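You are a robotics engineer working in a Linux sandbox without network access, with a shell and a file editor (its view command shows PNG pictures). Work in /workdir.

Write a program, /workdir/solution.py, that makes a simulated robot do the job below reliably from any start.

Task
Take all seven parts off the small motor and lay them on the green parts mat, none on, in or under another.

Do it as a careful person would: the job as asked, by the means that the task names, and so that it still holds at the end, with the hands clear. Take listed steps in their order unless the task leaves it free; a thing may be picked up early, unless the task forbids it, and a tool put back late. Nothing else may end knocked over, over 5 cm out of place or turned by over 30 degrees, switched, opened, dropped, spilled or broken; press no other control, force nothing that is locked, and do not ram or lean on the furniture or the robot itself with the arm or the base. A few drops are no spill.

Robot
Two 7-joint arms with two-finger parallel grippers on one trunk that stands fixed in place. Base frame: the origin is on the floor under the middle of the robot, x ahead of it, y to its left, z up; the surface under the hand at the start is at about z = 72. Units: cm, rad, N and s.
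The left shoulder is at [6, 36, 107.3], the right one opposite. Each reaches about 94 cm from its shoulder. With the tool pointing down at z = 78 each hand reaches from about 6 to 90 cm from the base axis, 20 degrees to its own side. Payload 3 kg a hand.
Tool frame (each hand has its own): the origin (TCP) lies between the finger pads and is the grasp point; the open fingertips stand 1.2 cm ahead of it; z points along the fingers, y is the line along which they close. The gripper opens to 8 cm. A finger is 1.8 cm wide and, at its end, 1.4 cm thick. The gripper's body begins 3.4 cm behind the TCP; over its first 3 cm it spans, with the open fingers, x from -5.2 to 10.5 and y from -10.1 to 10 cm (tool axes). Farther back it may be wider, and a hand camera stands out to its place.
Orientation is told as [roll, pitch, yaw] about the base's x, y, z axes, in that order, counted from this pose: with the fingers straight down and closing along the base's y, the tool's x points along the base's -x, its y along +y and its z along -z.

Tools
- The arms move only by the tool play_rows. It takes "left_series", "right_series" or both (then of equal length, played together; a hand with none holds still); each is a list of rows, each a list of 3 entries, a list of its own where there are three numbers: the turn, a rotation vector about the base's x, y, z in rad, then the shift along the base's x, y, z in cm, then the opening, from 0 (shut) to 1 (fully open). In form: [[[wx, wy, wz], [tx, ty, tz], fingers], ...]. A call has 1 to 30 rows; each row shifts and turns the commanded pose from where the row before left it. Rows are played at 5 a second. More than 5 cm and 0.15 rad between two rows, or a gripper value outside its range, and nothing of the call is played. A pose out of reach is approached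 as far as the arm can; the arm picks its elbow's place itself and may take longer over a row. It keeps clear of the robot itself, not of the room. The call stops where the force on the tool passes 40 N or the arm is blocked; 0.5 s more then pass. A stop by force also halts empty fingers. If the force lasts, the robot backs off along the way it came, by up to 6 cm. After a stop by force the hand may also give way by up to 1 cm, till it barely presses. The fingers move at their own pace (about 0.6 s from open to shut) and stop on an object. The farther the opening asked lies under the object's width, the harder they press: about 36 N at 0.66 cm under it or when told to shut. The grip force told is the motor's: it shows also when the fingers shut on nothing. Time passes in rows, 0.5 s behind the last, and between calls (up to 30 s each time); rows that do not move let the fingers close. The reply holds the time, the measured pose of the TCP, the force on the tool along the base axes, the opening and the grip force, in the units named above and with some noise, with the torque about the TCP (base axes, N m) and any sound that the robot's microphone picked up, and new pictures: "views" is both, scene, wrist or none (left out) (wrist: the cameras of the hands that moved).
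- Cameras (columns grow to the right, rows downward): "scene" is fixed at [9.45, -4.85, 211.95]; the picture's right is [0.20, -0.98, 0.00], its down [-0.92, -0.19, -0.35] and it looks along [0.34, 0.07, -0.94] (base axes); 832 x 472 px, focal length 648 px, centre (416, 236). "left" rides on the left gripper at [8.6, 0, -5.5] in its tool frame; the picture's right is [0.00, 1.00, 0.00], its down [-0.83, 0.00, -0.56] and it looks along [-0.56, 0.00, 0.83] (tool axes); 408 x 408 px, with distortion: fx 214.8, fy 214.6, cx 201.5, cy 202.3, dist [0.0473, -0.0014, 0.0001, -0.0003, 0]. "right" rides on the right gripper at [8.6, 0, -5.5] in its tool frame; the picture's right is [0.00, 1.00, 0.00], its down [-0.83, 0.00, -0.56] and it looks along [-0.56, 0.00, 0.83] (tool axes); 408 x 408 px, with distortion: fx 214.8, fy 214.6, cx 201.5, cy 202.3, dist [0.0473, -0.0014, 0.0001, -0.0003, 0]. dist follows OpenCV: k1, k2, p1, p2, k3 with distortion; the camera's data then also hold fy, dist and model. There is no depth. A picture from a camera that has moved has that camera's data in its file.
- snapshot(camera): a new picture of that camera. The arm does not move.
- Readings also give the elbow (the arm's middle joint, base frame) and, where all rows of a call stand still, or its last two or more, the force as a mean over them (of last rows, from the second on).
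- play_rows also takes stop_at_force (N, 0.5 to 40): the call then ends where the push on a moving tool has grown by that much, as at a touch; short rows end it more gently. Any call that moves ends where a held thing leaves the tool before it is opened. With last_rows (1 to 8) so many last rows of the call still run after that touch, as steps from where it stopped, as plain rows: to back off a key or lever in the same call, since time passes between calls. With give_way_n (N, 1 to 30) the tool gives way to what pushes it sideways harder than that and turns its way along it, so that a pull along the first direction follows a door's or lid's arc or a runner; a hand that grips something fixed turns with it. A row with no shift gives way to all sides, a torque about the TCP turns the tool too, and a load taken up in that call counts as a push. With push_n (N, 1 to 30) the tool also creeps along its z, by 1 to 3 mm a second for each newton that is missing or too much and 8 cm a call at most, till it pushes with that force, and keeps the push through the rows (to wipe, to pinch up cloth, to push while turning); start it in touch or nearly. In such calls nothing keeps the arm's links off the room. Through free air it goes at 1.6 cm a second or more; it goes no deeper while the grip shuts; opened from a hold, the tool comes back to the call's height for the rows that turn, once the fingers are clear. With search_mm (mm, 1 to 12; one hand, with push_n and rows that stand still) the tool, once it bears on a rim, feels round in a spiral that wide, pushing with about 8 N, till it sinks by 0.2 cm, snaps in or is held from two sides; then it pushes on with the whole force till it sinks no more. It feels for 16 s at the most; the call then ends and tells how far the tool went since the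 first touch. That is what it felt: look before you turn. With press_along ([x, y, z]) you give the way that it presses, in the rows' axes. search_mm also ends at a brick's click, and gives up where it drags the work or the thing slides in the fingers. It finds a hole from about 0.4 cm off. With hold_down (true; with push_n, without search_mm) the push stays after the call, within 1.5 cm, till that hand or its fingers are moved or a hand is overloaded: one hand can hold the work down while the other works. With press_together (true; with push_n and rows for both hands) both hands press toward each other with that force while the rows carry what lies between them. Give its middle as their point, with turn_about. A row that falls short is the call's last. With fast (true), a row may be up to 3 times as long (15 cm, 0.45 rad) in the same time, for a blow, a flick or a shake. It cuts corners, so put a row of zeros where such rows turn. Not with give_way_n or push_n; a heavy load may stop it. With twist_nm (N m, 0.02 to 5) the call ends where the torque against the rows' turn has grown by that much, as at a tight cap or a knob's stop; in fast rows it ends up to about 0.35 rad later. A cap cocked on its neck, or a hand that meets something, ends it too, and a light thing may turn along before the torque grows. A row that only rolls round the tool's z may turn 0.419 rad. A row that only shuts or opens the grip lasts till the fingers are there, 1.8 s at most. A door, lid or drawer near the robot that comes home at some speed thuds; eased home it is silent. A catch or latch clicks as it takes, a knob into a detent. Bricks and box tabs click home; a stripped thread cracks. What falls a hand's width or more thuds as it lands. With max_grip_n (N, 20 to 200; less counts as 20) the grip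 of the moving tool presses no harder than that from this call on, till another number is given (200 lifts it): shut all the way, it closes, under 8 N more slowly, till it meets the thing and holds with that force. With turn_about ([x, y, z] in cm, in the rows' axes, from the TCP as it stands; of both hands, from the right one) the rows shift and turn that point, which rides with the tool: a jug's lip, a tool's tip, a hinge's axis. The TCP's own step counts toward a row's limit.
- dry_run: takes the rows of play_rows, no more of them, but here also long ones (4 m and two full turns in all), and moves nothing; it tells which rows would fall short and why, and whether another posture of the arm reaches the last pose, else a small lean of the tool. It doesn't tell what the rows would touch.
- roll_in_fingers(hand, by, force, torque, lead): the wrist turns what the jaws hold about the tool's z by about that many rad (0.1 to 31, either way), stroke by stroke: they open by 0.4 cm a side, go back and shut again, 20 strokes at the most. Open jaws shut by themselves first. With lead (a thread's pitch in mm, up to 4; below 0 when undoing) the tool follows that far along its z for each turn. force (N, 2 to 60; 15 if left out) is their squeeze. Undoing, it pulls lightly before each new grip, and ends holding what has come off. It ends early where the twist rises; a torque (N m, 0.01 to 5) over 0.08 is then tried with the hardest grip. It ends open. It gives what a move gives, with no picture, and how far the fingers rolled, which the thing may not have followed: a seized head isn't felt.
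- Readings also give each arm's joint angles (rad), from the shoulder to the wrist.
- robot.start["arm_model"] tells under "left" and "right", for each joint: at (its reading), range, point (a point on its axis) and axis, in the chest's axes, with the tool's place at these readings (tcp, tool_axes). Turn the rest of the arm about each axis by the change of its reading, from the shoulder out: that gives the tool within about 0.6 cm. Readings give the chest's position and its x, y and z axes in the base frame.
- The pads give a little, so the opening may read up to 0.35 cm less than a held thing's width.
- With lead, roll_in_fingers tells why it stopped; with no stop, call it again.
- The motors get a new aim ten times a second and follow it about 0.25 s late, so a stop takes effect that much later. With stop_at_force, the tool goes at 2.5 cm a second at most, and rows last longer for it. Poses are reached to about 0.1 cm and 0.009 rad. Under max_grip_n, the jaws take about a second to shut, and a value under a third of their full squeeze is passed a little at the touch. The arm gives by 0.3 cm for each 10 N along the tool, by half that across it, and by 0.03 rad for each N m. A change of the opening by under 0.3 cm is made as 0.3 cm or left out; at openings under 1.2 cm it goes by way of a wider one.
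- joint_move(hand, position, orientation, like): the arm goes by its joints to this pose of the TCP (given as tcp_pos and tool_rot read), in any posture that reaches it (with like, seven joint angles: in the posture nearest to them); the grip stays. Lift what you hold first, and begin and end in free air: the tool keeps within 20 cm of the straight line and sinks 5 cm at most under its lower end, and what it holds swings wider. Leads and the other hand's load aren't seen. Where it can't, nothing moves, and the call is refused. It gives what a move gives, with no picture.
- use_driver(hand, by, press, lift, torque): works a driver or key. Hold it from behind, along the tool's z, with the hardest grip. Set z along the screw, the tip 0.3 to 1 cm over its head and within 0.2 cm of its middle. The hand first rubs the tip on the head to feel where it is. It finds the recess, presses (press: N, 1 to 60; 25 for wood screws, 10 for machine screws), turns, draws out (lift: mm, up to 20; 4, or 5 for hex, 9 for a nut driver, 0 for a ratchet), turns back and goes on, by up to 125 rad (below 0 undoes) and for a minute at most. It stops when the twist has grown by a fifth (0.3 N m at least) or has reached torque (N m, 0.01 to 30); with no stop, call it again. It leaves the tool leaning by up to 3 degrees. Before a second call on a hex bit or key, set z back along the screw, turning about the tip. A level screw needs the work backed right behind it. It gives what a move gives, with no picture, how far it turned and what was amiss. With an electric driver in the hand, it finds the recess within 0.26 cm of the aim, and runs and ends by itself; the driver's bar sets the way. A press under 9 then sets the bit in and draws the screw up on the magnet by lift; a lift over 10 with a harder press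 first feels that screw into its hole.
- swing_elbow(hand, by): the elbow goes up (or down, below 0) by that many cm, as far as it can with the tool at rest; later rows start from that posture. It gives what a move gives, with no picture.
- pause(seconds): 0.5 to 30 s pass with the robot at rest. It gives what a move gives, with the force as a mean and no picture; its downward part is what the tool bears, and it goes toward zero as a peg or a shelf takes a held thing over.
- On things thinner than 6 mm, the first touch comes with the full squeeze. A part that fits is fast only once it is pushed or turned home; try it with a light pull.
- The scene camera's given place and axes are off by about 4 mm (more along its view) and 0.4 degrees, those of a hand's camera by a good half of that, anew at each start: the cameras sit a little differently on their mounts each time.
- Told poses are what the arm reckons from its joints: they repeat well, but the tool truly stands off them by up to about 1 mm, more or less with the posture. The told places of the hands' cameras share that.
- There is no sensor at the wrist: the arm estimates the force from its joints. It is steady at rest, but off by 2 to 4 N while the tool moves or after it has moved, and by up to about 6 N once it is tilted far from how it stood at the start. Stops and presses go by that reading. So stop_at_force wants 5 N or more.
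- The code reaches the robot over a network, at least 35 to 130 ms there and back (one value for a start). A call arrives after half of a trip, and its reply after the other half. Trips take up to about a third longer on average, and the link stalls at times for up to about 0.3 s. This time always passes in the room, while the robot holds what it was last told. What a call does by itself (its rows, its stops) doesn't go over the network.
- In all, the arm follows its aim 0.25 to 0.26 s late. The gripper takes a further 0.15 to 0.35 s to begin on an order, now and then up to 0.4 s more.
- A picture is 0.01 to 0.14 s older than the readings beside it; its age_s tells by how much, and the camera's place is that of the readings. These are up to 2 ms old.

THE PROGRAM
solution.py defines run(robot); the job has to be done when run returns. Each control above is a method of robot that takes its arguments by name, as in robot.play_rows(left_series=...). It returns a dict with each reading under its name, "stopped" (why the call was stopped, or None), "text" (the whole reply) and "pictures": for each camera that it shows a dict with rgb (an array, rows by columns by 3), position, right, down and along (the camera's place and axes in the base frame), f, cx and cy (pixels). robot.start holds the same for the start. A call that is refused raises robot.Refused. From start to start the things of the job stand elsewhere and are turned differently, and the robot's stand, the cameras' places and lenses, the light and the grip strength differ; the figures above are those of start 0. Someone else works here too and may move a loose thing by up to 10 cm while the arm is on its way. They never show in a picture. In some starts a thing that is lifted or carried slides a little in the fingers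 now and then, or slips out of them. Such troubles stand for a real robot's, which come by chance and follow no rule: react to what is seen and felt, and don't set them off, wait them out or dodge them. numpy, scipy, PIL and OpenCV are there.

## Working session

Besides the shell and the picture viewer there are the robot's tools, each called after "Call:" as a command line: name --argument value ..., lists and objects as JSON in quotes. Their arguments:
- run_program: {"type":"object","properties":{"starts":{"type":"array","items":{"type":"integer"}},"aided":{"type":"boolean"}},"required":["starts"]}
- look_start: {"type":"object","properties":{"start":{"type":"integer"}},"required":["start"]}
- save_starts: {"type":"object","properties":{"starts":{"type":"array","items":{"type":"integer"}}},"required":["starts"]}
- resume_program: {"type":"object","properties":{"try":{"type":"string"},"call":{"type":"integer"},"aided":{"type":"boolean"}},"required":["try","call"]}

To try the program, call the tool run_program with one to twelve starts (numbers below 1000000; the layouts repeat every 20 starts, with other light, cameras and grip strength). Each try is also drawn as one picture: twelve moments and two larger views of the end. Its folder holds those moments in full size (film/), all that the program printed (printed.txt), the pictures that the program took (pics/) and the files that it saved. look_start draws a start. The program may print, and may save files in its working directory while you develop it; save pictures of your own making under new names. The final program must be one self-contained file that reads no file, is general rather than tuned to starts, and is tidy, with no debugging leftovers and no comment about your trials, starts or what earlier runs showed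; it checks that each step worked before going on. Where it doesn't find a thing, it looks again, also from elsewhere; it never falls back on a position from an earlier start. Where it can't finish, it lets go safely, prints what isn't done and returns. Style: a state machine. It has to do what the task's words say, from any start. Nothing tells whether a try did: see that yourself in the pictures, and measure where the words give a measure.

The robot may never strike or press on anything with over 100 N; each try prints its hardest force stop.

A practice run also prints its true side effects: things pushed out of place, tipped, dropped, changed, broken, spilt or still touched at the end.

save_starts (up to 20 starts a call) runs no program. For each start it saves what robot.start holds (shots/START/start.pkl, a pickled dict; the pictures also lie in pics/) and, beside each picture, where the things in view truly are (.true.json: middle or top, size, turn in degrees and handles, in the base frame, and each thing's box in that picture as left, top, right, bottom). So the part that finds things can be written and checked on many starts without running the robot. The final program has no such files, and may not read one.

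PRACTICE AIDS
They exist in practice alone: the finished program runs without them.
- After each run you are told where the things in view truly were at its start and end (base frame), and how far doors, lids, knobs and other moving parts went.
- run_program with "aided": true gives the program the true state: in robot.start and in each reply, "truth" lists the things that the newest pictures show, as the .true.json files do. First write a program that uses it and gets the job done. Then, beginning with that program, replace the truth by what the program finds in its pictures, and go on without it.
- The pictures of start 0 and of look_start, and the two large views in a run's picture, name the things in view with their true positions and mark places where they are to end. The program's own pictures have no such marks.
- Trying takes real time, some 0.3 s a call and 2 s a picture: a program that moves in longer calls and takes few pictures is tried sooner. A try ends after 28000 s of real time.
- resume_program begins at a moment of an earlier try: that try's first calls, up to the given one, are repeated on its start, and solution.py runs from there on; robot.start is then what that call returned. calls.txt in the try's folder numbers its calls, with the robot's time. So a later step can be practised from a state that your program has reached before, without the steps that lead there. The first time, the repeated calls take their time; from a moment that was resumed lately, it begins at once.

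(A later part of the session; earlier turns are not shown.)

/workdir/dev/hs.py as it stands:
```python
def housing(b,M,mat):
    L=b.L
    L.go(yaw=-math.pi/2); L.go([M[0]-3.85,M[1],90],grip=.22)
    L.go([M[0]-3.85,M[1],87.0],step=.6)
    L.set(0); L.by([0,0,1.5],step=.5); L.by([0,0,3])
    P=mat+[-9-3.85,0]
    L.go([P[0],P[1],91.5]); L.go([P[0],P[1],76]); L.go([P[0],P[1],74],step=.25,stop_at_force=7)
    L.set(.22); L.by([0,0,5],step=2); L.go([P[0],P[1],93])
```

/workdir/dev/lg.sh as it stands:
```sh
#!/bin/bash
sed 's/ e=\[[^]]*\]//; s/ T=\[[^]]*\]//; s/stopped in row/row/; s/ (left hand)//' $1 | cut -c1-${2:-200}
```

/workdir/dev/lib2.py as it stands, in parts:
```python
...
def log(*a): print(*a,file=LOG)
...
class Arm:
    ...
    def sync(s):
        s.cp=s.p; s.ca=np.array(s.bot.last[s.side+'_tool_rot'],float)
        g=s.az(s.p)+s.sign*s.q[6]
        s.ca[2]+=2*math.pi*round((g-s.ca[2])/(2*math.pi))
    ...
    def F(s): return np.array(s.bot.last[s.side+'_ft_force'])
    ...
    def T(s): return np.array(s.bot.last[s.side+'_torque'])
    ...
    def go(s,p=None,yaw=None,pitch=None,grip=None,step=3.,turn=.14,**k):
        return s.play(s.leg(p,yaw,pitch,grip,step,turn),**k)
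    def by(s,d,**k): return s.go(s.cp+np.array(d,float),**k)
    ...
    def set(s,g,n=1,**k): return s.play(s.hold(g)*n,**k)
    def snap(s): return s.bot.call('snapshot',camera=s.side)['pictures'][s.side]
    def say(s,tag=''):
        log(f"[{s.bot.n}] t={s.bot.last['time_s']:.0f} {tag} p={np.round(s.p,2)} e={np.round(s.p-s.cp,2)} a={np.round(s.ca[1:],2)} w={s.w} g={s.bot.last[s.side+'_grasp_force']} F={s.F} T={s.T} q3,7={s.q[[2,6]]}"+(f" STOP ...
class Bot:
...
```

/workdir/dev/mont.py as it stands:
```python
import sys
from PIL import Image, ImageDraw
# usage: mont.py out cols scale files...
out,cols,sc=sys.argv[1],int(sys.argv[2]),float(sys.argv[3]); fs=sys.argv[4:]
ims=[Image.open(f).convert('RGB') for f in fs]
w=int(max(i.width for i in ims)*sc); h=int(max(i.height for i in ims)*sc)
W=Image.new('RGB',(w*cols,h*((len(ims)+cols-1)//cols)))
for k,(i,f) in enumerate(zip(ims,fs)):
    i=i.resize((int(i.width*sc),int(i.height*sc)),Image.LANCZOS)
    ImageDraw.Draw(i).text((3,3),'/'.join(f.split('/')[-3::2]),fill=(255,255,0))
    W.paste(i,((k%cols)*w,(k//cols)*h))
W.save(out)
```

```bash
cd /workdir; dev/lg.sh runs/016_start8/log.txt 200 | sed -n '/=== housing/,$p'; grep -n "STOP\|>>" runs/016_start8/log.txt | cut -c1-60,150-330 | head -20; python dev/mont.py /tmp/a.png 5 0.9 $(ls runs/016_start8/pics/*_left.png | tail -15)
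```

```text
=== housing
[223] t=693  p=[58.66 12.03 97.74] a=[ 0.   -3.93] w=8.01 g=0.1 F=[ 0.9 -0.8  1. ] q3,7=[ 0.501 -3.4  ]
[224] t=695  p=[58.71 12.04 97.74] a=[0.   0.36] w=8.01 g=0.1 F=[ 0.5 -0.9  0.5] q3,7=[0.101 0.812]
[225] t=698  p=[58.7  12.02 97.76] a=[ 0.   -2.78] w=8.01 g=0.1 F=[-0.4 -0.5  1.8] q3,7=[ 0.398 -2.29 ]
     short cam housing [([58.6, 12.0, 86.2], -90.0, 0)]
    before q [0.04, 0.22, 0.4, 2.06, -0.11, 0.88, -2.29] elbow [20.0, 32.19, 136.61]
    swung q [0.04, 0.22, 0.4, 2.06, -0.11, 0.88, -2.28] elbow [20.0, 32.19, 136.61]
    moved q [0.39, 0.2, 0.04, 2.07, -0.01, 0.88, -2.35] elbow [19.09, 30.31, 136.7]
[228] t=702  p=[58.63 12.   97.79] a=[-0.   -1.57] w=8.01 g=0.0 F=[ 1.1 -0.3  0.6] q3,7=[-0.049 -1.154]
[229] t=704  p=[54.74 12.05 89.97] a=[-0.   -1.57] w=2.04 g=0.0 F=[ 0.4 -1.   1.7] q3,7=[-0.028 -1.126]
[230] t=705  p=[54.73 12.06 86.88] a=[-0.   -1.57] w=2.04 g=0.0 F=[ 0.7 -1.5  2. ] q3,7=[-0.023 -1.127]
[231] t=707  p=[54.72 12.06 86.88] a=[-0.   -1.57] w=0.99 g=33.5 F=[ 0.4 -1.3  1.9] q3,7=[-0.023 -1.126]
[232] t=708  p=[54.7  12.05 89.88] a=[-0.   -1.57] w=0.99 g=34.5 F=[ 0.2 -1.  -5.1] q3,7=[-0.019 -1.127]
[233] t=711  p=[ 43.21 -23.5   76.43] a=[-0.   -1.57] w=0.99 g=34.4 F=[ 1.8 -0.4 -3.6] q3,7=[ 0.047 -0.534]
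[234] t=713  p=[ 43.22 -23.5   74.64] a=[-0.   -1.57] w=0.99 g=34.3 F=[ 1.4 -0.6 -3.3] q3,7=[ 0.047 -0.529] STOP=row 9: the force on the tool changed by as much as was asked; the c
[235] t=714  p=[ 43.23 -23.51  74.67] a=[-0.   -1.57] w=2.1 g=0.1 F=[ 1.6 -0.9  0.9] q3,7=[ 0.047 -0.529]
[236] t=715  p=[ 43.18 -23.45  78.59] a=[-0.   -1.57] w=2.1 g=0.0 F=[ 1.  -0.6  0.4] q3,7=[ 0.054 -0.527]
[237] t=718  p=[ 53.54 -14.45 101.05] a=[ 0.3  -1.57] w=2.1 g=0.2 F=[ 0.3 -1.6  0.2] q3,7=[-0.024 -0.668]
     short cam housing [([47.0, -23.5, 74.0], -90.0, 0)]
[238] t=720  p=[58.64 12.02 99.97] a=[ 0.   -1.57] w=2.1 g=0.1 F=[-0.2 -2.4  0.6] q3,7=[-0.129 -1.162]
=== head
[239] t=722  p=[58.62 12.   94.58] a=[ 0.   -1.57] w=8.01 g=0.0 F=[ 0.  -1.   0.8] q3,7=[-0.119 -1.173]
[240] t=723  p=[58.57 11.99 94.56] a=[0.   0.36] w=8.01 g=0.0 F=[0.6 0.1 1.6] q3,7=[-0.367  0.71 ]
[241] t=726  p=[58.62 12.01 94.57] a=[ 0.   -2.78] w=8.01 g=0.1 F=[ 0.7 -0.1  0.8] q3,7=[-0.007 -2.361]
     finned head [([58.6, 12.0, 82.4], -90.0, 0)]
     short cam housing [([47.0, -23.5, 74.0], -90.0, 0)]
[242] t=726  p=[58.62 11.96 94.58] a=[ 0.   -3.14] w=8.01 g=0.0 F=[ 0.7 -0.6  0.6] q3,7=[ 0.04  -2.705]
[243] t=728  p=[58.64 15.37 87.45] a=[ 0.6  -3.14] w=2.85 g=0.1 F=[ 0.4 -1.9 -0.5] q3,7=[-0.991 -1.511]
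    head q [1.22, 0.55, -0.99, 2.33, -1.14, -0.23, -1.51] elbow [19.5, 19.31, 131.9]
[244] t=731  p=[58.62 15.4  85.35] a=[ 0.6  -3.15] w=2.85 g=0.2 F=[ 0.7 -2.2  2.9] q3,7=[-1.031 -1.501] STOP=row 12: the force on the tool changed by as much as was asked; the 
[245] t=732  p=[58.61 15.39 85.35] a=[ 0.6  -3.15] w=2.19 g=33.7 F=[ 1.4 -3.9  1.6] q3,7=[-1.03  -1.501]
[246] t=734  p=[58.65 15.48 87.82] a=[ 0.6  -3.15] w=2.19 g=33.6 F=[ 2.4 -1.8 -6.4] q3,7=[-0.977 -1.517]
[247] t=735  p=[63.01 -0.66 87.87] a=[ 0.6  -3.15] w=0.0 g=23.4 F=[-0.1 -2.9  0.6] q3,7=[-0.37  -1.731] STOP=row 5: the held thing left the tool; the commanded pose is now the 
[248] t=736  p=[63.03 -0.64 87.88] a=[ 0.6  -3.15] w=2.79 g=0.0 F=[-0.1 -2.7  0.7] q3,7=[-0.37  -1.731]
[249] t=737  p=[63.01 -0.68 91.86] a=[ 0.6  -3.15] w=2.79 g=0.1 F=[-0.1 -2.4  0.1] q3,7=[-0.316 -1.812]
[250] t=739  p=[ 53.61 -14.48 100.97] a=[ 0.3  -3.15] w=2.79 g=0.1 F=[1.2 0.  0.1] q3,7=[ 0.037 -2.086]
     finned head [([67.5, 3.3, 78.0], -119.0, 40)]
[251] t=742  p=[58.65 11.96 99.97] a=[ 0.   -3.15] w=2.79 g=0.1 F=[ 0.4 -1.4  1.3] q3,7=[ 0.007 -2.716]
=== gasket
[252] t=743  p=[58.64 11.93 90.25] a=[ 0.   -3.15] w=8.01 g=0.0 F=[-0.9  0.5  1.9] q3,7=[-0.051 -2.737]
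[253] t=746  p=[58.68 12.   90.16] a=[0.   0.36] w=8.01 g=0.2 F=[-0.7 -0.5  2.2] q3,7=[-0.576  0.583]
[254] t=748  p=[58.66 11.96 90.19] a=[ 0.   -2.78] w=8.01 g=0.0 F=[ 0.7 -0.1  2.4] q3,7=[-0.094 -2.393]
     copper head gasket [([57.2, 12.0, 80.1], -90.0, 0)]
     finned head [([67.5, 3.3, 78.0], -119.0, 40)]
[255] t=750  p=[58.64 11.91 90.2 ] a=[0. 0.] w=8.01 g=0.1 F=[-0.2  0.5  0.8] q3,7=[-0.525  0.25 ]
[256] t=751  p=[52.18 12.   82.44] a=[0. 0.] w=3.78 g=0.1 F=[ 1.1 -0.7  1.1] q3,7=[-0.438  0.23 ]
[257] t=753  p=[52.27 11.95 80.73] a=[0. 0.] w=3.78 g=0.2 F=[ 0.4 -1.   2.4] q3,7=[-0.405  0.208]
[258] t=754  p=[52.28 11.95 80.73] a=[0. 0.] w=2.55 g=19.1 F=[ 0.3 -1.1  2.2] q3,7=[-0.405  0.206]
[259] t=755  p=[52.28 11.97 82.79] a=[0. 0.] w=2.55 g=18.9 F=[-0.6 -1.  -0.6] q3,7=[-0.438  0.237]
[260] t=758  p=[42.76 -9.06 75.53] a=[0. 0.] w=2.55 g=19.1 F=[0.9 0.1 1.7] q3,7=[-0.298  0.6  ]
[261] t=760  p=[42.78 -9.07 73.64] a=[ 0. -0.] w=2.55 g=18.7 F=[-0.1  0.4  2.2] q3,7=[-0.276  0.592] STOP=row 8: the force on the tool changed by as much as was asked; the c
[262] t=761  p=[42.78 -9.07 73.64] a=[ 0. -0.] w=3.87 g=0.1 F=[-0.3  0.4  2.4] q3,7=[-0.276  0.592]
[263] t=762  p=[42.77 -9.04 77.63] a=[ 0. -0.] w=3.87 g=0.0 F=[ 0.8 -0.3 -0.6] q3,7=[-0.316  0.621]
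[264] t=765  p=[ 53.54 -14.41 100.99] a=[ 0.3 -0. ] w=3.87 g=0.0 F=[-0.4  1.1  1.5] q3,7=[-0.323  0.623]
     copper head gasket [([47.7, -9.1, 72.5], -90.0, 0)]
     finned head [([67.5, 3.3, 78.0], -119.0, 40)]
     short cam housing [([47.0, -23.5, 74.0], -90.0, 0)]
     black head bolt [([63.3, -27.1, 73.0], 46.0, 87), ([57.7, -32.8, 73.0], 41.0, 87), ([66.1, -24.0, 73.0], 50.0, 87), ([60.4, -29.8, 73.0], 35.0, 87)]
[265] t=767  p=[ 58.6   12.03 105.05] a=[ 0. -0.] w=3.87 g=0.0 F=[ 0.7 -1.3  0.6] q3,7=[-0.489  0.38 ]
77:      >> stops so far: 1, the hardest at 40 N
78:[149] t=467  p=[55.42 15.23 90.08] e=[0. 0. 0.] a=[ 0.   opped in row 1 (left hand): the force on the tool passed its limit at 40 N (the readings
142:[234] t=713  p=[ 43.22 -23.5   74.64] e=[0. 0. 0.] a=[-0OP=stopped in row 9 (left hand): the force on the tool changed by as much as was asked; the c
157:[244] t=731  p=[58.62 15.4  85.35] e=[0. 0. 0.] a=[ 0.6 ped in row 12 (left hand): the force on the tool changed by as much as was asked; the 
160:[247] t=735  p=[63.01 -0.66 87.87] e=[0. 0. 0.] a=[ 0.6 topped in row 5 (left hand): the held thing left the tool; the commanded pose is now the 
178:[261] t=760  p=[42.78 -9.07 73.64] e=[0. 0. 0.] a=[ 0. -ped in row 8 (left hand): the force on the tool changed by as much as was asked; the c
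```

View /tmp/a.png

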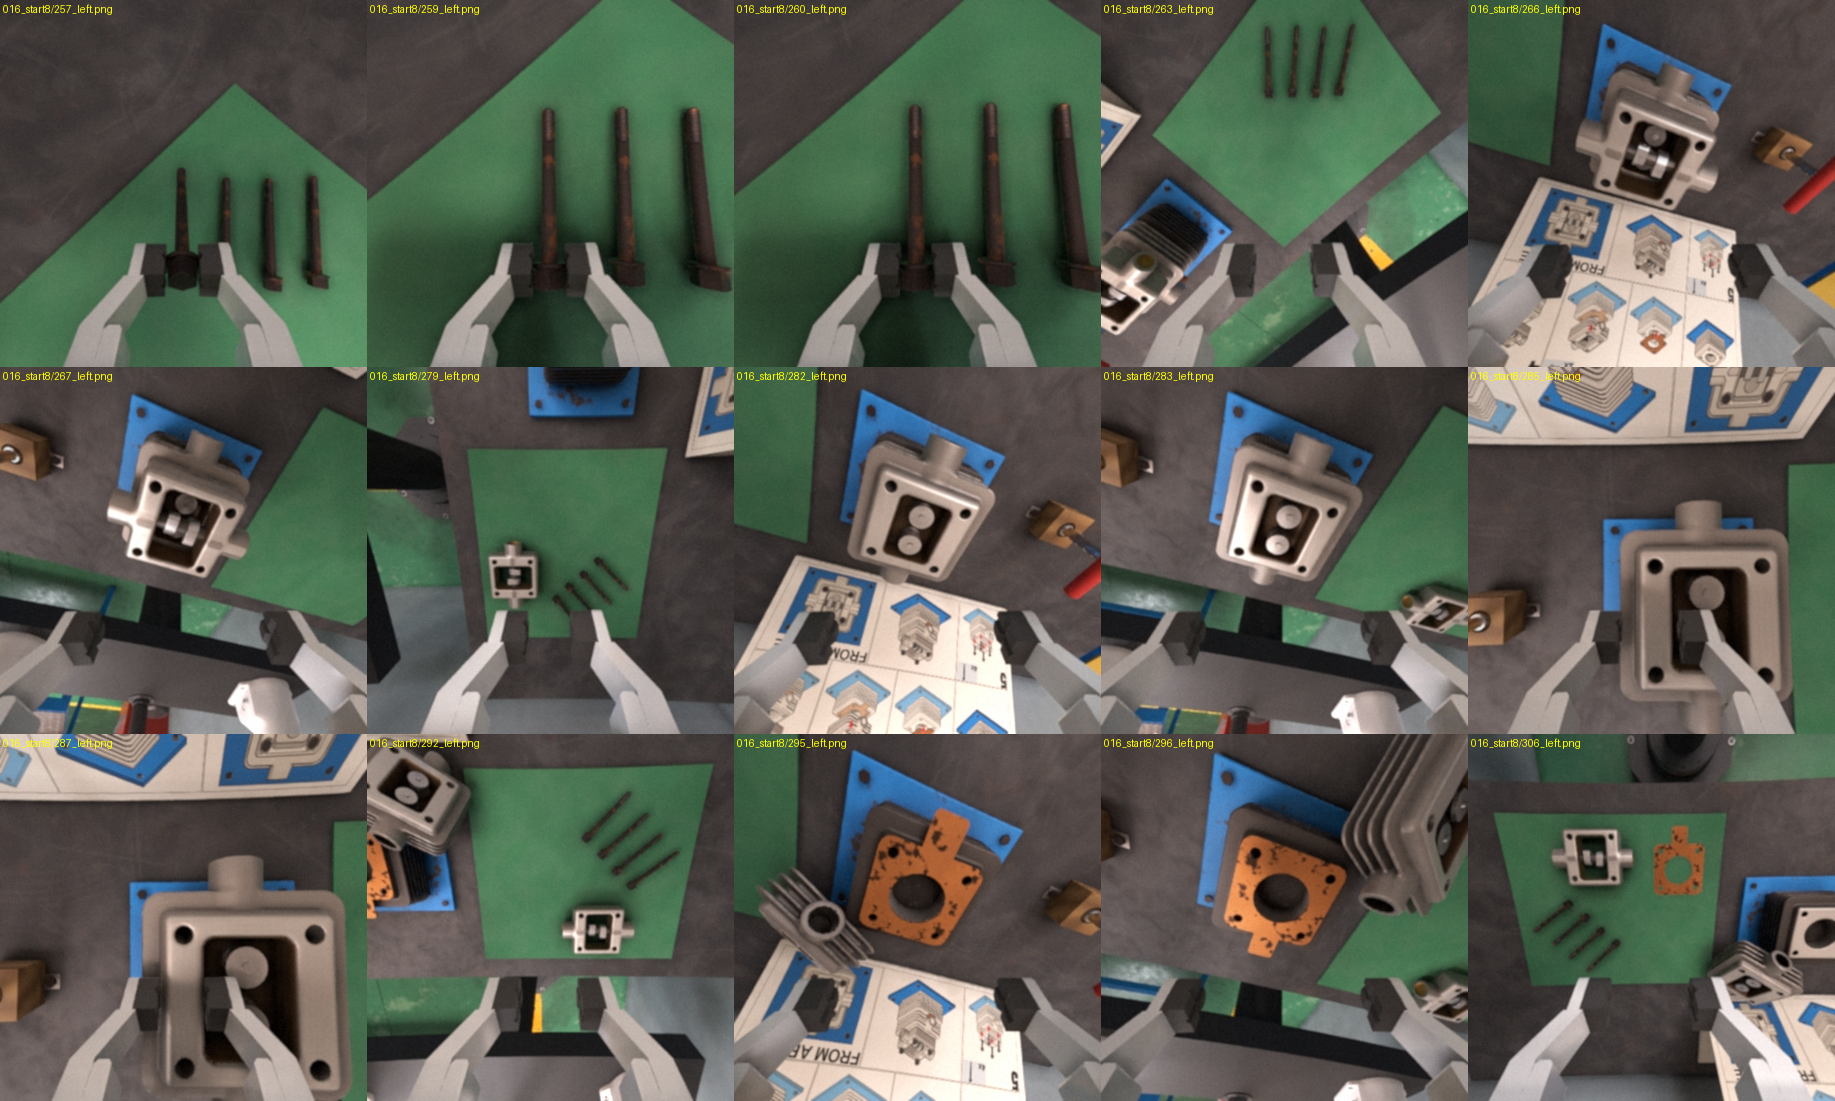

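```bash
cd /workdir/dev; cat > e16.py <<'EOF'
PI=math.pi
def lost(b): return b.stopped and 'left the tool' in b.stopped or b.L.w<.3
def run(robot):
    b=Bot(robot); L=b.L; Rr=b.Rt
    M=np.array([58.6,12.]); mat=np.array([56.6,-20.5])
    housing(b,M,mat)
    N='short cam housing'
    for i in range(14):
        L.snap(); o=b.truth[N][0]; C=np.array(o['centre'][:2]); a=math.radians((o['yaw']+180)%180-180)
        log('===',i,o['centre'],o['yaw'],o['tilt'])
        if o['tilt']>5 and o['tilt']<175: break
        G=C+3.85*np.array([math.sin(a),-math.cos(a)])
        L.sync(); L.go([*G,78],a,0,grip=.26); L.go([*G,74.7],step=1)
        L.set(0); L.say('shut'); t0=b.last['time_s']
        P=mat+[-6-3.85,4]
        for p in [[*G,78],[*G,83],[P[0],P[1]+8,83],[P[0],P[1]-4,83],[*P,83],[*P,76.5]]:
            L.go(p,-PI/2 if p[2]<77 else None)
            if lost(b): log('LOST at',b.last['time_s']-t0); L.say(); break
            log('   ',round(b.last['time_s']-t0,1),L.w,L.F,L.T)
        else:
            L.go([*P,74],step=.3,stop_at_force=8); L.say('down')
        L.set(.26); L.go([P[0],P[1],88])
EOF
cat lib2.py hs.py e16.py > ../solution.py
```

```text
(no output)
```

Call:
resume_program --try "009_start8" --call 171 --aided true

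```text
start 8: the program ran to its end; ended at 495 s after 35 calls; force stops 10, the hardest at 54 N; side effects: none; picture: runs/017_start8/film.png
truly, at the start (base frame, cm): green parts mat top [56.6, -20.5, 72.4], turned -90.0 degrees; copper head gasket middle [57.2, 12.0, 80.1], turned -90.0 degrees; finned head middle [58.6, 12.0, 82.4], turned -90.0 degrees; short cam housing middle [58.6, 12.0, 86.2], turned -90.0 degrees; black head bolt middle [55.4, 15.2, 84.0], turned -90.0 degrees; black head bolt middle [55.4, 8.8, 84.0], turned -90.0 degrees; black head bolt middle [61.8, 15.2, 84.0], turned -90.0 degrees; black head bolt middle [61.8, 8.8, 84.0], turned -90.0 degrees; tee socket wrench middle [55.6, 33.0, 78.0], turned 0.0 degrees; leaflet middle [85.4, 18.2, 85.3], turned -89.0 degrees
truly, at the end (base frame, cm): green parts mat top [56.6, -20.5, 72.4], turned -90.0 degrees; copper head gasket middle [57.4, 13.2, 80.1], turned -96.0 degrees; finned head middle [62.6, 21.2, 77.8], turned -95.0 degrees; short cam housing middle [64.0, 25.8, 78.1], turned -72.0 degrees; black head bolt middle [61.8, -34.1, 73.0], turned 40.0 degrees; black head bolt middle [66.2, -29.8, 73.0], turned -123.0 degrees; black head bolt middle [64.0, -32.1, 73.0], turned 42.0 degrees; black head bolt middle [69.0, -26.7, 73.0], turned 51.0 degrees
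```

```bash
cd /workdir; dev/lg.sh runs/017_start8/log.txt 220; tail -36 runs/017_start8/calls.txt | awk '{printf "%s:%s ", $1,$2}'
```

```text
=== 0 [57.5, 12.0, 86.2] -91.0 0
      >> stops so far: 1, the hardest at 47 N
      >> stops so far: 2, the hardest at 50 N
[16] t=469 shut p=[52.43  7.17 80.43] a=[-0.02 -1.64] w=0.0 g=26.3 F=[ 1.6 -0.5  3.6] q3,7=[ 0.182 -0.927]
      >> stops so far: 3, the hardest at 50 N
LOST at 1.0
[17] t=470  p=[52.64  7.9  80.44] a=[-0.02 -1.65] w=0.0 g=0.0 F=[-1.2  1.   5.5] q3,7=[ 0.185 -0.953] STOP=row 2: the force on the tool passed its limit at 49 N (the readings
=== 1 [58.8, 16.1, 86.2] -97.0 0
      >> stops so far: 4, the hardest at 50 N
      >> stops so far: 5, the hardest at 54 N
[23] t=479 shut p=[52.7   7.34 80.81] a=[-0.03 -1.75] w=0.0 g=26.2 F=[ 0.6 -2.3  1.9] q3,7=[ 0.251 -1.037]
      >> stops so far: 6, the hardest at 54 N
    1.1 0.72 [-16.9   3.4  10.7] [0.03 0.26 0.09]
      >> stops so far: 7, the hardest at 54 N
LOST at 2.099999999999966
[25] t=481  p=[52.67 10.12 80.82] a=[-0.03 -1.77] w=0.0 g=0.0 F=[-2.4 -2.1  2.5] q3,7=[ 0.264 -1.114] STOP=row 3: the force on the tool passed its limit at 40 N (the readings
SHORT [-0.82  0.18  0.02]
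SHORT [ 0.92 -0.23 -0.01]
=== 2 [60.4, 17.3, 86.2] -105.0 0
      >> stops so far: 8, the hardest at 54 N
      >> stops so far: 9, the hardest at 54 N
[31] t=490 shut p=[54.24  8.09 81.25] a=[-0.02 -1.83] w=0.0 g=27.0 F=[ 0.8 -1.   1.6] q3,7=[ 0.288 -1.119]
      >> stops so far: 10, the hardest at 54 N
LOST at 0.8999999999999773
[32] t=491  p=[54.23  8.37 81.26] a=[-0.02 -1.83] w=0.03 g=0.0 F=[-0.3 -0.5  2.3] q3,7=[ 0.297 -1.138] STOP=row 2: the force on the tool passed its limit at 40 N (the readings
=== 3 [64.0, 25.8, 78.1] -72.0 55
171:444.9 172:447.8 173:449.2 174:450.7 175:451.9 176:453.1 177:454.3 178:455.0 179:458.0 180:460.1 181:461.1 182:462.2 183:463.8 184:463.9 185:467.0 186:468.2 187:469.3 188:470.3 189:471.9 190:474.2 191:474.3 192:476.9 193:478.1 194:479.3 195:480.4 196:481.4 197:482.9 198:485.5 199:485.6 200:488.2 201:489.3 202:490.5 203:491.4 204:492.5 205:494.9 206:494.9 
```

View /workdir/runs/017_start8/film.png

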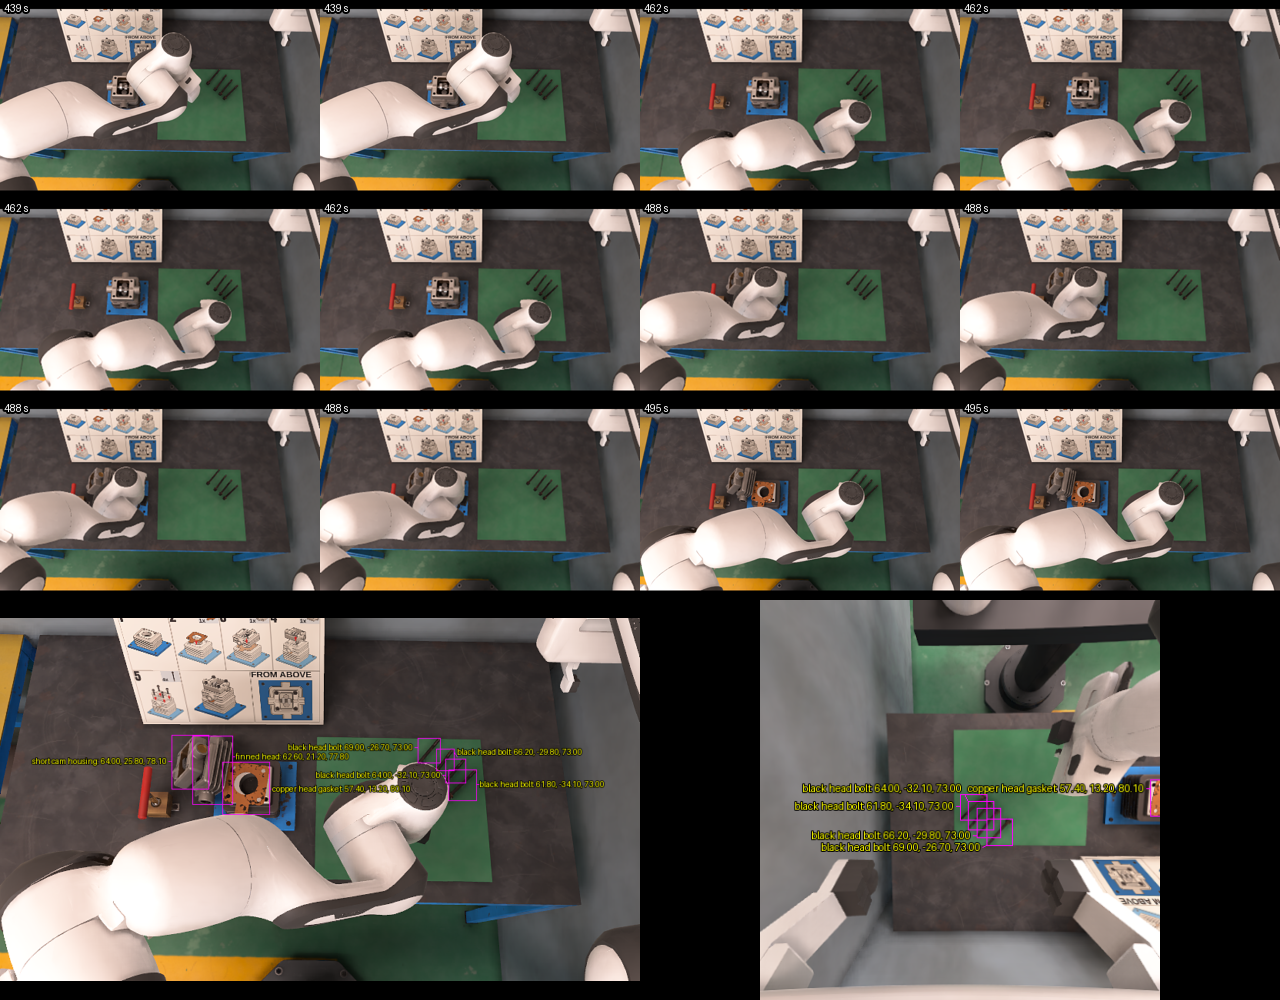

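```bash
cd /workdir/dev; cat > e16.py <<'EOF'
PI=math.pi
def lost(b): return b.stopped and 'left the tool' in b.stopped or b.L.w<.3
def run(robot):
    b=Bot(robot); L=b.L; Rr=b.Rt
    M=np.array([58.6,12.]); mat=np.array([56.6,-20.5])
    N='short cam housing'
    for i in range(22):
        L.snap(); o=b.truth[N][0]; C=np.array(o['centre'][:2]); z=o['centre'][2]; a=math.radians((o['yaw']+180)%180-180)
        log('===',i,o['centre'],o['yaw'],o['tilt'])
        if o['tilt']>5 and o['tilt']<175: break
        G=C+3.85*np.array([math.sin(a),-math.cos(a)])
        L.sync(); L.go([*G,z+5],a,0,grip=.26); L.go([*G,z+.7],step=1,stop_at_force=10)
        if b.stopped: L.say('hit'); break
        L.set(0); t0=b.last['time_s']
        P=mat+[-6-3.85,6]
        path=[[*G,78],[*G,83],[P[0],P[1]+4,83],[P[0],P[1]-6,83],[*P,83],[*P,76.5]] if z<80 else [[*G,z+4],[P[0],P[1]+5,z+4],[*P,76.5]]
        s=''
        for p in path:
            L.go(p,-PI/2 if p[2]<77 else None)
            if lost(b): log(s,'LOST at',b.last['time_s']-t0); L.say(); break
            s+=f" | {b.last['time_s']-t0:.1f} {L.w} {L.F[2]}"
        else:
            L.go([*P,74],step=.3,stop_at_force=8); log(s,'down',L.p[2])
        L.set(.26); L.by([0,0,10])
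EOF
cat lib2.py e16.py > ../solution.py
```

```text
(no output)
```

Call:
resume_program --try "009_start8" --call 171 --aided true

```text
start 8: the program ran to its end; ended at 767 s after 258 calls; force stops 0; side effects: none; picture: runs/018_start8/film.png
truly, at the start (base frame, cm): green parts mat top [56.6, -20.5, 72.4], turned -90.0 degrees; copper head gasket middle [57.2, 12.0, 80.1], turned -90.0 degrees; finned head middle [58.6, 12.0, 82.4], turned -90.0 degrees; short cam housing middle [58.6, 12.0, 86.2], turned -90.0 degrees; black head bolt middle [55.4, 15.2, 84.0], turned -90.0 degrees; black head bolt middle [55.4, 8.8, 84.0], turned -90.0 degrees; black head bolt middle [61.8, 15.2, 84.0], turned -90.0 degrees; black head bolt middle [61.8, 8.8, 84.0], turned -90.0 degrees; tee socket wrench middle [55.6, 33.0, 78.0], turned 0.0 degrees; leaflet middle [85.4, 18.2, 85.3], turned -89.0 degrees
truly, at the end (base frame, cm): green parts mat top [56.6, -20.5, 72.4], turned -90.0 degrees; finned head middle [58.6, 12.0, 82.4], turned -90.0 degrees; short cam housing middle [50.7, -15.3, 74.0], turned -90.0 degrees; black head bolt middle [61.8, -34.1, 73.0], turned 40.0 degrees; black head bolt middle [66.2, -29.8, 73.0], turned -123.0 degrees; black head bolt middle [64.0, -32.1, 73.0], turned 42.0 degrees; black head bolt middle [69.0, -26.7, 73.0], turned 51.0 degrees
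```

```bash
cd /workdir; dev/lg.sh runs/018_start8/log.txt 170
```

```text
=== 0 [58.6, 12.0, 86.2] -90.0 0
 | 1.1 0.99 -5.2 | 3.3 0.99 -3.0 | 4.8 0.99 -4.1 down 74.58
=== 1 [50.6, -14.6, 74.0] -90.0 0
      >> heard: thud
 | 1.1 0.99 -3.7 | 2.1 0.99 -4.2 | 3.2 0.99 -5.7 LOST at 4.400000000000034
[18] t=470  p=[ 46.74 -17.58  82.89] a=[ 0.   -1.57] w=0.0 g=26.6 F=[-0.5 -0.2  0.5] q3,7=[ 0.297 -0.476] STOP=row 3: the held thing left the tool; the commanded pose is 
=== 2 [50.5, -14.1, 74.0] -90.0 0
 | 1.1 0.99 -4.2 | 2.0 0.99 -4.8 | 3.0 0.99 -4.2 LOST at 4.699999999999989
[28] t=482  p=[ 46.8  -20.42  82.98] a=[ 0.   -1.57] w=0.0 g=26.9 F=[ 0.5 -1.   0.6] q3,7=[ 0.305 -0.452] STOP=row 4: the held thing left the tool; the commanded pose is 
=== 3 [44.4, -20.5, 74.0] -85.0 0
 | 0.9 0.99 -5.7 | 1.8 0.99 -5.0 | 3.4 0.99 -3.9 | 4.8 0.99 -5.4 | 6.5 0.99 -4.8 | 8.4 0.99 -4.1 down 74.67
=== 4 [50.6, -14.5, 74.0] -90.0 0
 | 1.1 0.99 -4.8 | 2.2 0.99 -3.9 | 3.2 0.99 -4.0 | 4.5 0.99 -3.6 | 5.5 0.99 -4.1 | 6.6 0.99 -3.9 down 74.7
=== 5 [50.6, -14.6, 74.0] -90.0 0
 | 1.1 0.99 -3.9 | 2.1 0.99 -4.9 | 3.0 0.99 -4.1 | 4.4 0.99 -4.3 | 5.3 0.99 -4.6 | 6.5 0.99 -4.2 down 74.78
=== 6 [50.5, -14.5, 74.0] -90.0 0
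 | 0.9 0.99 -4.0 | 1.9 0.99 -5.3 | 2.8 0.99 -4.7 | 4.3 0.99 -3.6 | 5.3 0.99 -3.7 | 6.4 0.99 -3.1 down 74.71
=== 7 [50.5, -14.5, 74.0] -90.0 0
 | 0.9 0.99 -5.2 | 1.9 0.99 -6.0 | 2.8 0.99 -3.7 | 4.3 0.99 -4.5 | 5.2 0.99 -4.5 | 6.6 0.99 -4.3 down 74.79
=== 8 [50.5, -14.5, 74.0] -90.0 0
 | 1.1 0.99 -4.9 | 2.1 0.99 -4.7 | 3.0 0.99 -5.3 | 4.4 0.99 -4.3 | 5.3 0.99 -3.7 | 6.5 0.99 -3.7 down 74.78
=== 9 [50.6, -14.4, 74.0] -90.0 0
 | 1.0 0.99 -5.3 LOST at 2.300000000000068
[114] t=589  p=[ 46.83 -14.41  82.98] a=[ 0.   -1.57] w=0.0 g=26.6 F=[ 0.9 -0.4  1.1] q3,7=[ 0.368 -0.468] STOP=row 2: the held thing left the tool; the commanded pose is
=== 10 [50.8, -14.4, 74.0] -89.0 0
 | 0.9 0.99 -3.8 | 1.9 0.99 -4.6 | 2.8 0.99 -4.3 | 4.2 0.99 -4.1 | 5.2 0.99 -3.3 | 6.4 0.99 -3.1 down 74.69
=== 11 [50.5, -14.4, 74.0] -90.0 0
 | 0.9 0.99 -4.4 | 1.9 0.99 -4.8 | 2.8 0.99 -4.7 | 4.2 0.99 -3.9 | 5.1 0.99 -4.1 | 6.3 0.99 -3.9 down 74.78
=== 12 [50.6, -14.5, 74.0] -90.0 0
 | 0.9 0.99 -5.6 | 2.0 0.99 -5.2 | 3.0 0.99 -5.3 | 4.3 0.99 -4.4 | 5.3 0.99 -4.4 | 6.5 0.99 -3.5 down 74.84
=== 13 [50.6, -14.6, 74.0] -90.0 0
 | 1.0 0.99 -4.4 | 2.1 0.99 -3.9 | 3.0 0.99 -4.0 | 4.4 0.99 -5.3 | 5.3 0.99 -4.3 | 6.5 0.99 -3.4 down 74.74
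=== 14 [50.5, -14.5, 74.0] -90.0 0
 | 1.0 0.99 -5.6 | 1.9 0.99 -5.3 | 2.9 0.99 -4.4 | 4.2 0.99 -4.7 LOST at 5.2000000000000455
[177] t=664  p=[ 46.71 -14.47  83.09] a=[ 0.   -1.58] w=0.0 g=26.7 F=[-0.1 -1.   2. ] q3,7=[ 0.379 -0.457] STOP=row 2: the held thing left the tool; the commanded pose is
=== 15 [50.6, -15.7, 74.0] -90.0 0
 LOST at 0.8999999999999773
[184] t=673  p=[ 46.79 -15.64  77.89] a=[ 0.   -1.57] w=0.0 g=26.7 F=[ 0.6 -0.8  0.2] q3,7=[ 0.347 -0.438]
=== 16 [59.0, -19.0, 74.0] -97.0 0
 | 0.9 0.99 -5.2 | 1.9 0.99 -4.5 | 3.4 0.99 -4.8 | 4.7 0.99 -3.9 | 5.7 0.99 -3.3 | 6.9 0.99 -4.4 down 74.74
=== 17 [50.5, -14.5, 74.0] -90.0 0
 | 1.1 0.99 -4.1 | 2.0 1.38 -3.4 | 3.0 0.99 -4.6 LOST at 4.5
[207] t=701  p=[ 46.68 -20.51  83.02] a=[ 0.   -1.58] w=0.0 g=25.7 F=[ 0.6 -0.5  2.2] q3,7=[ 0.372 -0.424] STOP=row 4: the held thing left the tool; the commanded pose is
=== 18 [50.7, -16.2, 74.0] -91.0 0
 | 1.7 0.99 -4.5 | 2.8 0.99 -3.7 | 3.7 0.99 -4.0 | 5.8 0.99 -4.9 | 6.8 0.99 -4.6 | 8.0 0.99 -3.6 down 74.73
=== 19 [50.5, -14.6, 74.0] -90.0 0
 | 0.9 0.99 -5.5 | 2.7 0.99 -5.4 | 3.6 0.99 -4.6 | 5.0 0.99 -3.9 | 5.9 0.99 -4.0 | 7.1 0.99 -3.0 down 74.71
=== 20 [50.5, -14.5, 74.0] -90.0 0
 | 0.9 0.99 -5.4 | 1.9 0.99 -5.9 | 2.9 0.99 -3.8 | 4.2 0.99 -4.5 | 5.1 0.99 -3.2 | 7.1 0.99 -4.2 down 74.76
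=== 21 [50.5, -14.5, 74.0] -90.0 0
 | 1.0 0.99 -5.3 | 2.1 0.99 -5.5 | 3.0 0.99 -4.7 LOST at 4.2000000000000455
[256] t=764  p=[ 46.77 -18.86  83.06] a=[ 0.   -1.57] w=0.0 g=27.0 F=[ 0.2 -1.3  1. ] q3,7=[ 0.374 -0.422] STOP=row 4: the held thing left the tool; the commanded pose is
```

```bash
cd /workdir/dev; cat > e17.py <<'EOF'
PI=math.pi
def lost(b): return b.stopped and 'left the tool' in b.stopped or b.L.w<.3
def run(robot):
    b=Bot(robot); L=b.L; Rr=b.Rt
    M=np.array([58.6,12.]); mat=np.array([56.6,-20.5])
    N='short cam housing'
    for i in range(26):
        L.snap(); o=b.truth[N][0]; C=np.array(o['centre'][:2]); z=o['centre'][2]; a=math.radians((o['yaw']+180)%180-180)
        off,g,dz=[(3.85,.26,-.15),(0,.47,.1)][i%2]
        log('===',i,off,o['centre'],o['yaw'],o['tilt'])
        if o['tilt']>5 and o['tilt']<175: break
        G=C+off*np.array([math.sin(a),-math.cos(a)])
        L.sync(); L.go([*G,z+4],a,0,grip=g); L.go([*G,z+dz],step=.6,stop_at_force=10)
        if b.stopped: L.say('hit')
        L.set(0,views='wrist' if i<2 else 'none'); t0=b.last['time_s']; z0=L.p[2]
        P=mat+[-6-off,6]
        path=[[*G,78],[*G,80],[P[0],P[1]+4,80],[P[0],P[1]-6,80],[*P,80],[P[0],P[1]+4,80],[P[0],P[1]-6,80],[*P,80],[*P,76.5]] if z<80 else [[*G,z+4],[P[0],P[1]+5,z+4],[*P,76.5]]
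        s=f'{z0}'
        for p in path:
            L.go(p,-PI/2 if p[2]<77 else None)
            if lost(b): log(s,'LOST at',b.last['time_s']-t0); L.say(); break
            s+=f" | {L.w} {L.T[1]}"
        else:
            L.go([*P,73.5],step=.3,stop_at_force=8); log(s,'down',L.p[2])
        L.set(g); L.by([0,0,10])
EOF
cat lib2.py e17.py > ../solution.py
```

```text
(no output)
```

Call:
resume_program --try "009_start8" --call 171 --aided true

```text
start 8: the program ran to its end; ended at 795 s after 295 calls; force stops 0; side effects: none; picture: runs/019_start8/film.png
truly, at the start (base frame, cm): green parts mat top [56.6, -20.5, 72.4], turned -90.0 degrees; copper head gasket middle [57.2, 12.0, 80.1], turned -90.0 degrees; finned head middle [58.6, 12.0, 82.4], turned -90.0 degrees; short cam housing middle [58.6, 12.0, 86.2], turned -90.0 degrees; black head bolt middle [55.4, 15.2, 84.0], turned -90.0 degrees; black head bolt middle [55.4, 8.8, 84.0], turned -90.0 degrees; black head bolt middle [61.8, 15.2, 84.0], turned -90.0 degrees; black head bolt middle [61.8, 8.8, 84.0], turned -90.0 degrees; tee socket wrench middle [55.6, 33.0, 78.0], turned 0.0 degrees; leaflet middle [85.4, 18.2, 85.3], turned -89.0 degrees
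truly, at the end (base frame, cm): green parts mat top [56.6, -20.5, 72.4], turned -90.0 degrees; finned head middle [58.6, 12.0, 82.4], turned -90.0 degrees; short cam housing middle [50.8, -14.5, 74.0], turned -90.0 degrees; black head bolt middle [61.8, -34.1, 73.0], turned 40.0 degrees; black head bolt middle [66.2, -29.8, 73.0], turned -123.0 degrees; black head bolt middle [64.0, -32.1, 73.0], turned 42.0 degrees; black head bolt middle [69.0, -26.7, 73.0], turned 51.0 degrees
```

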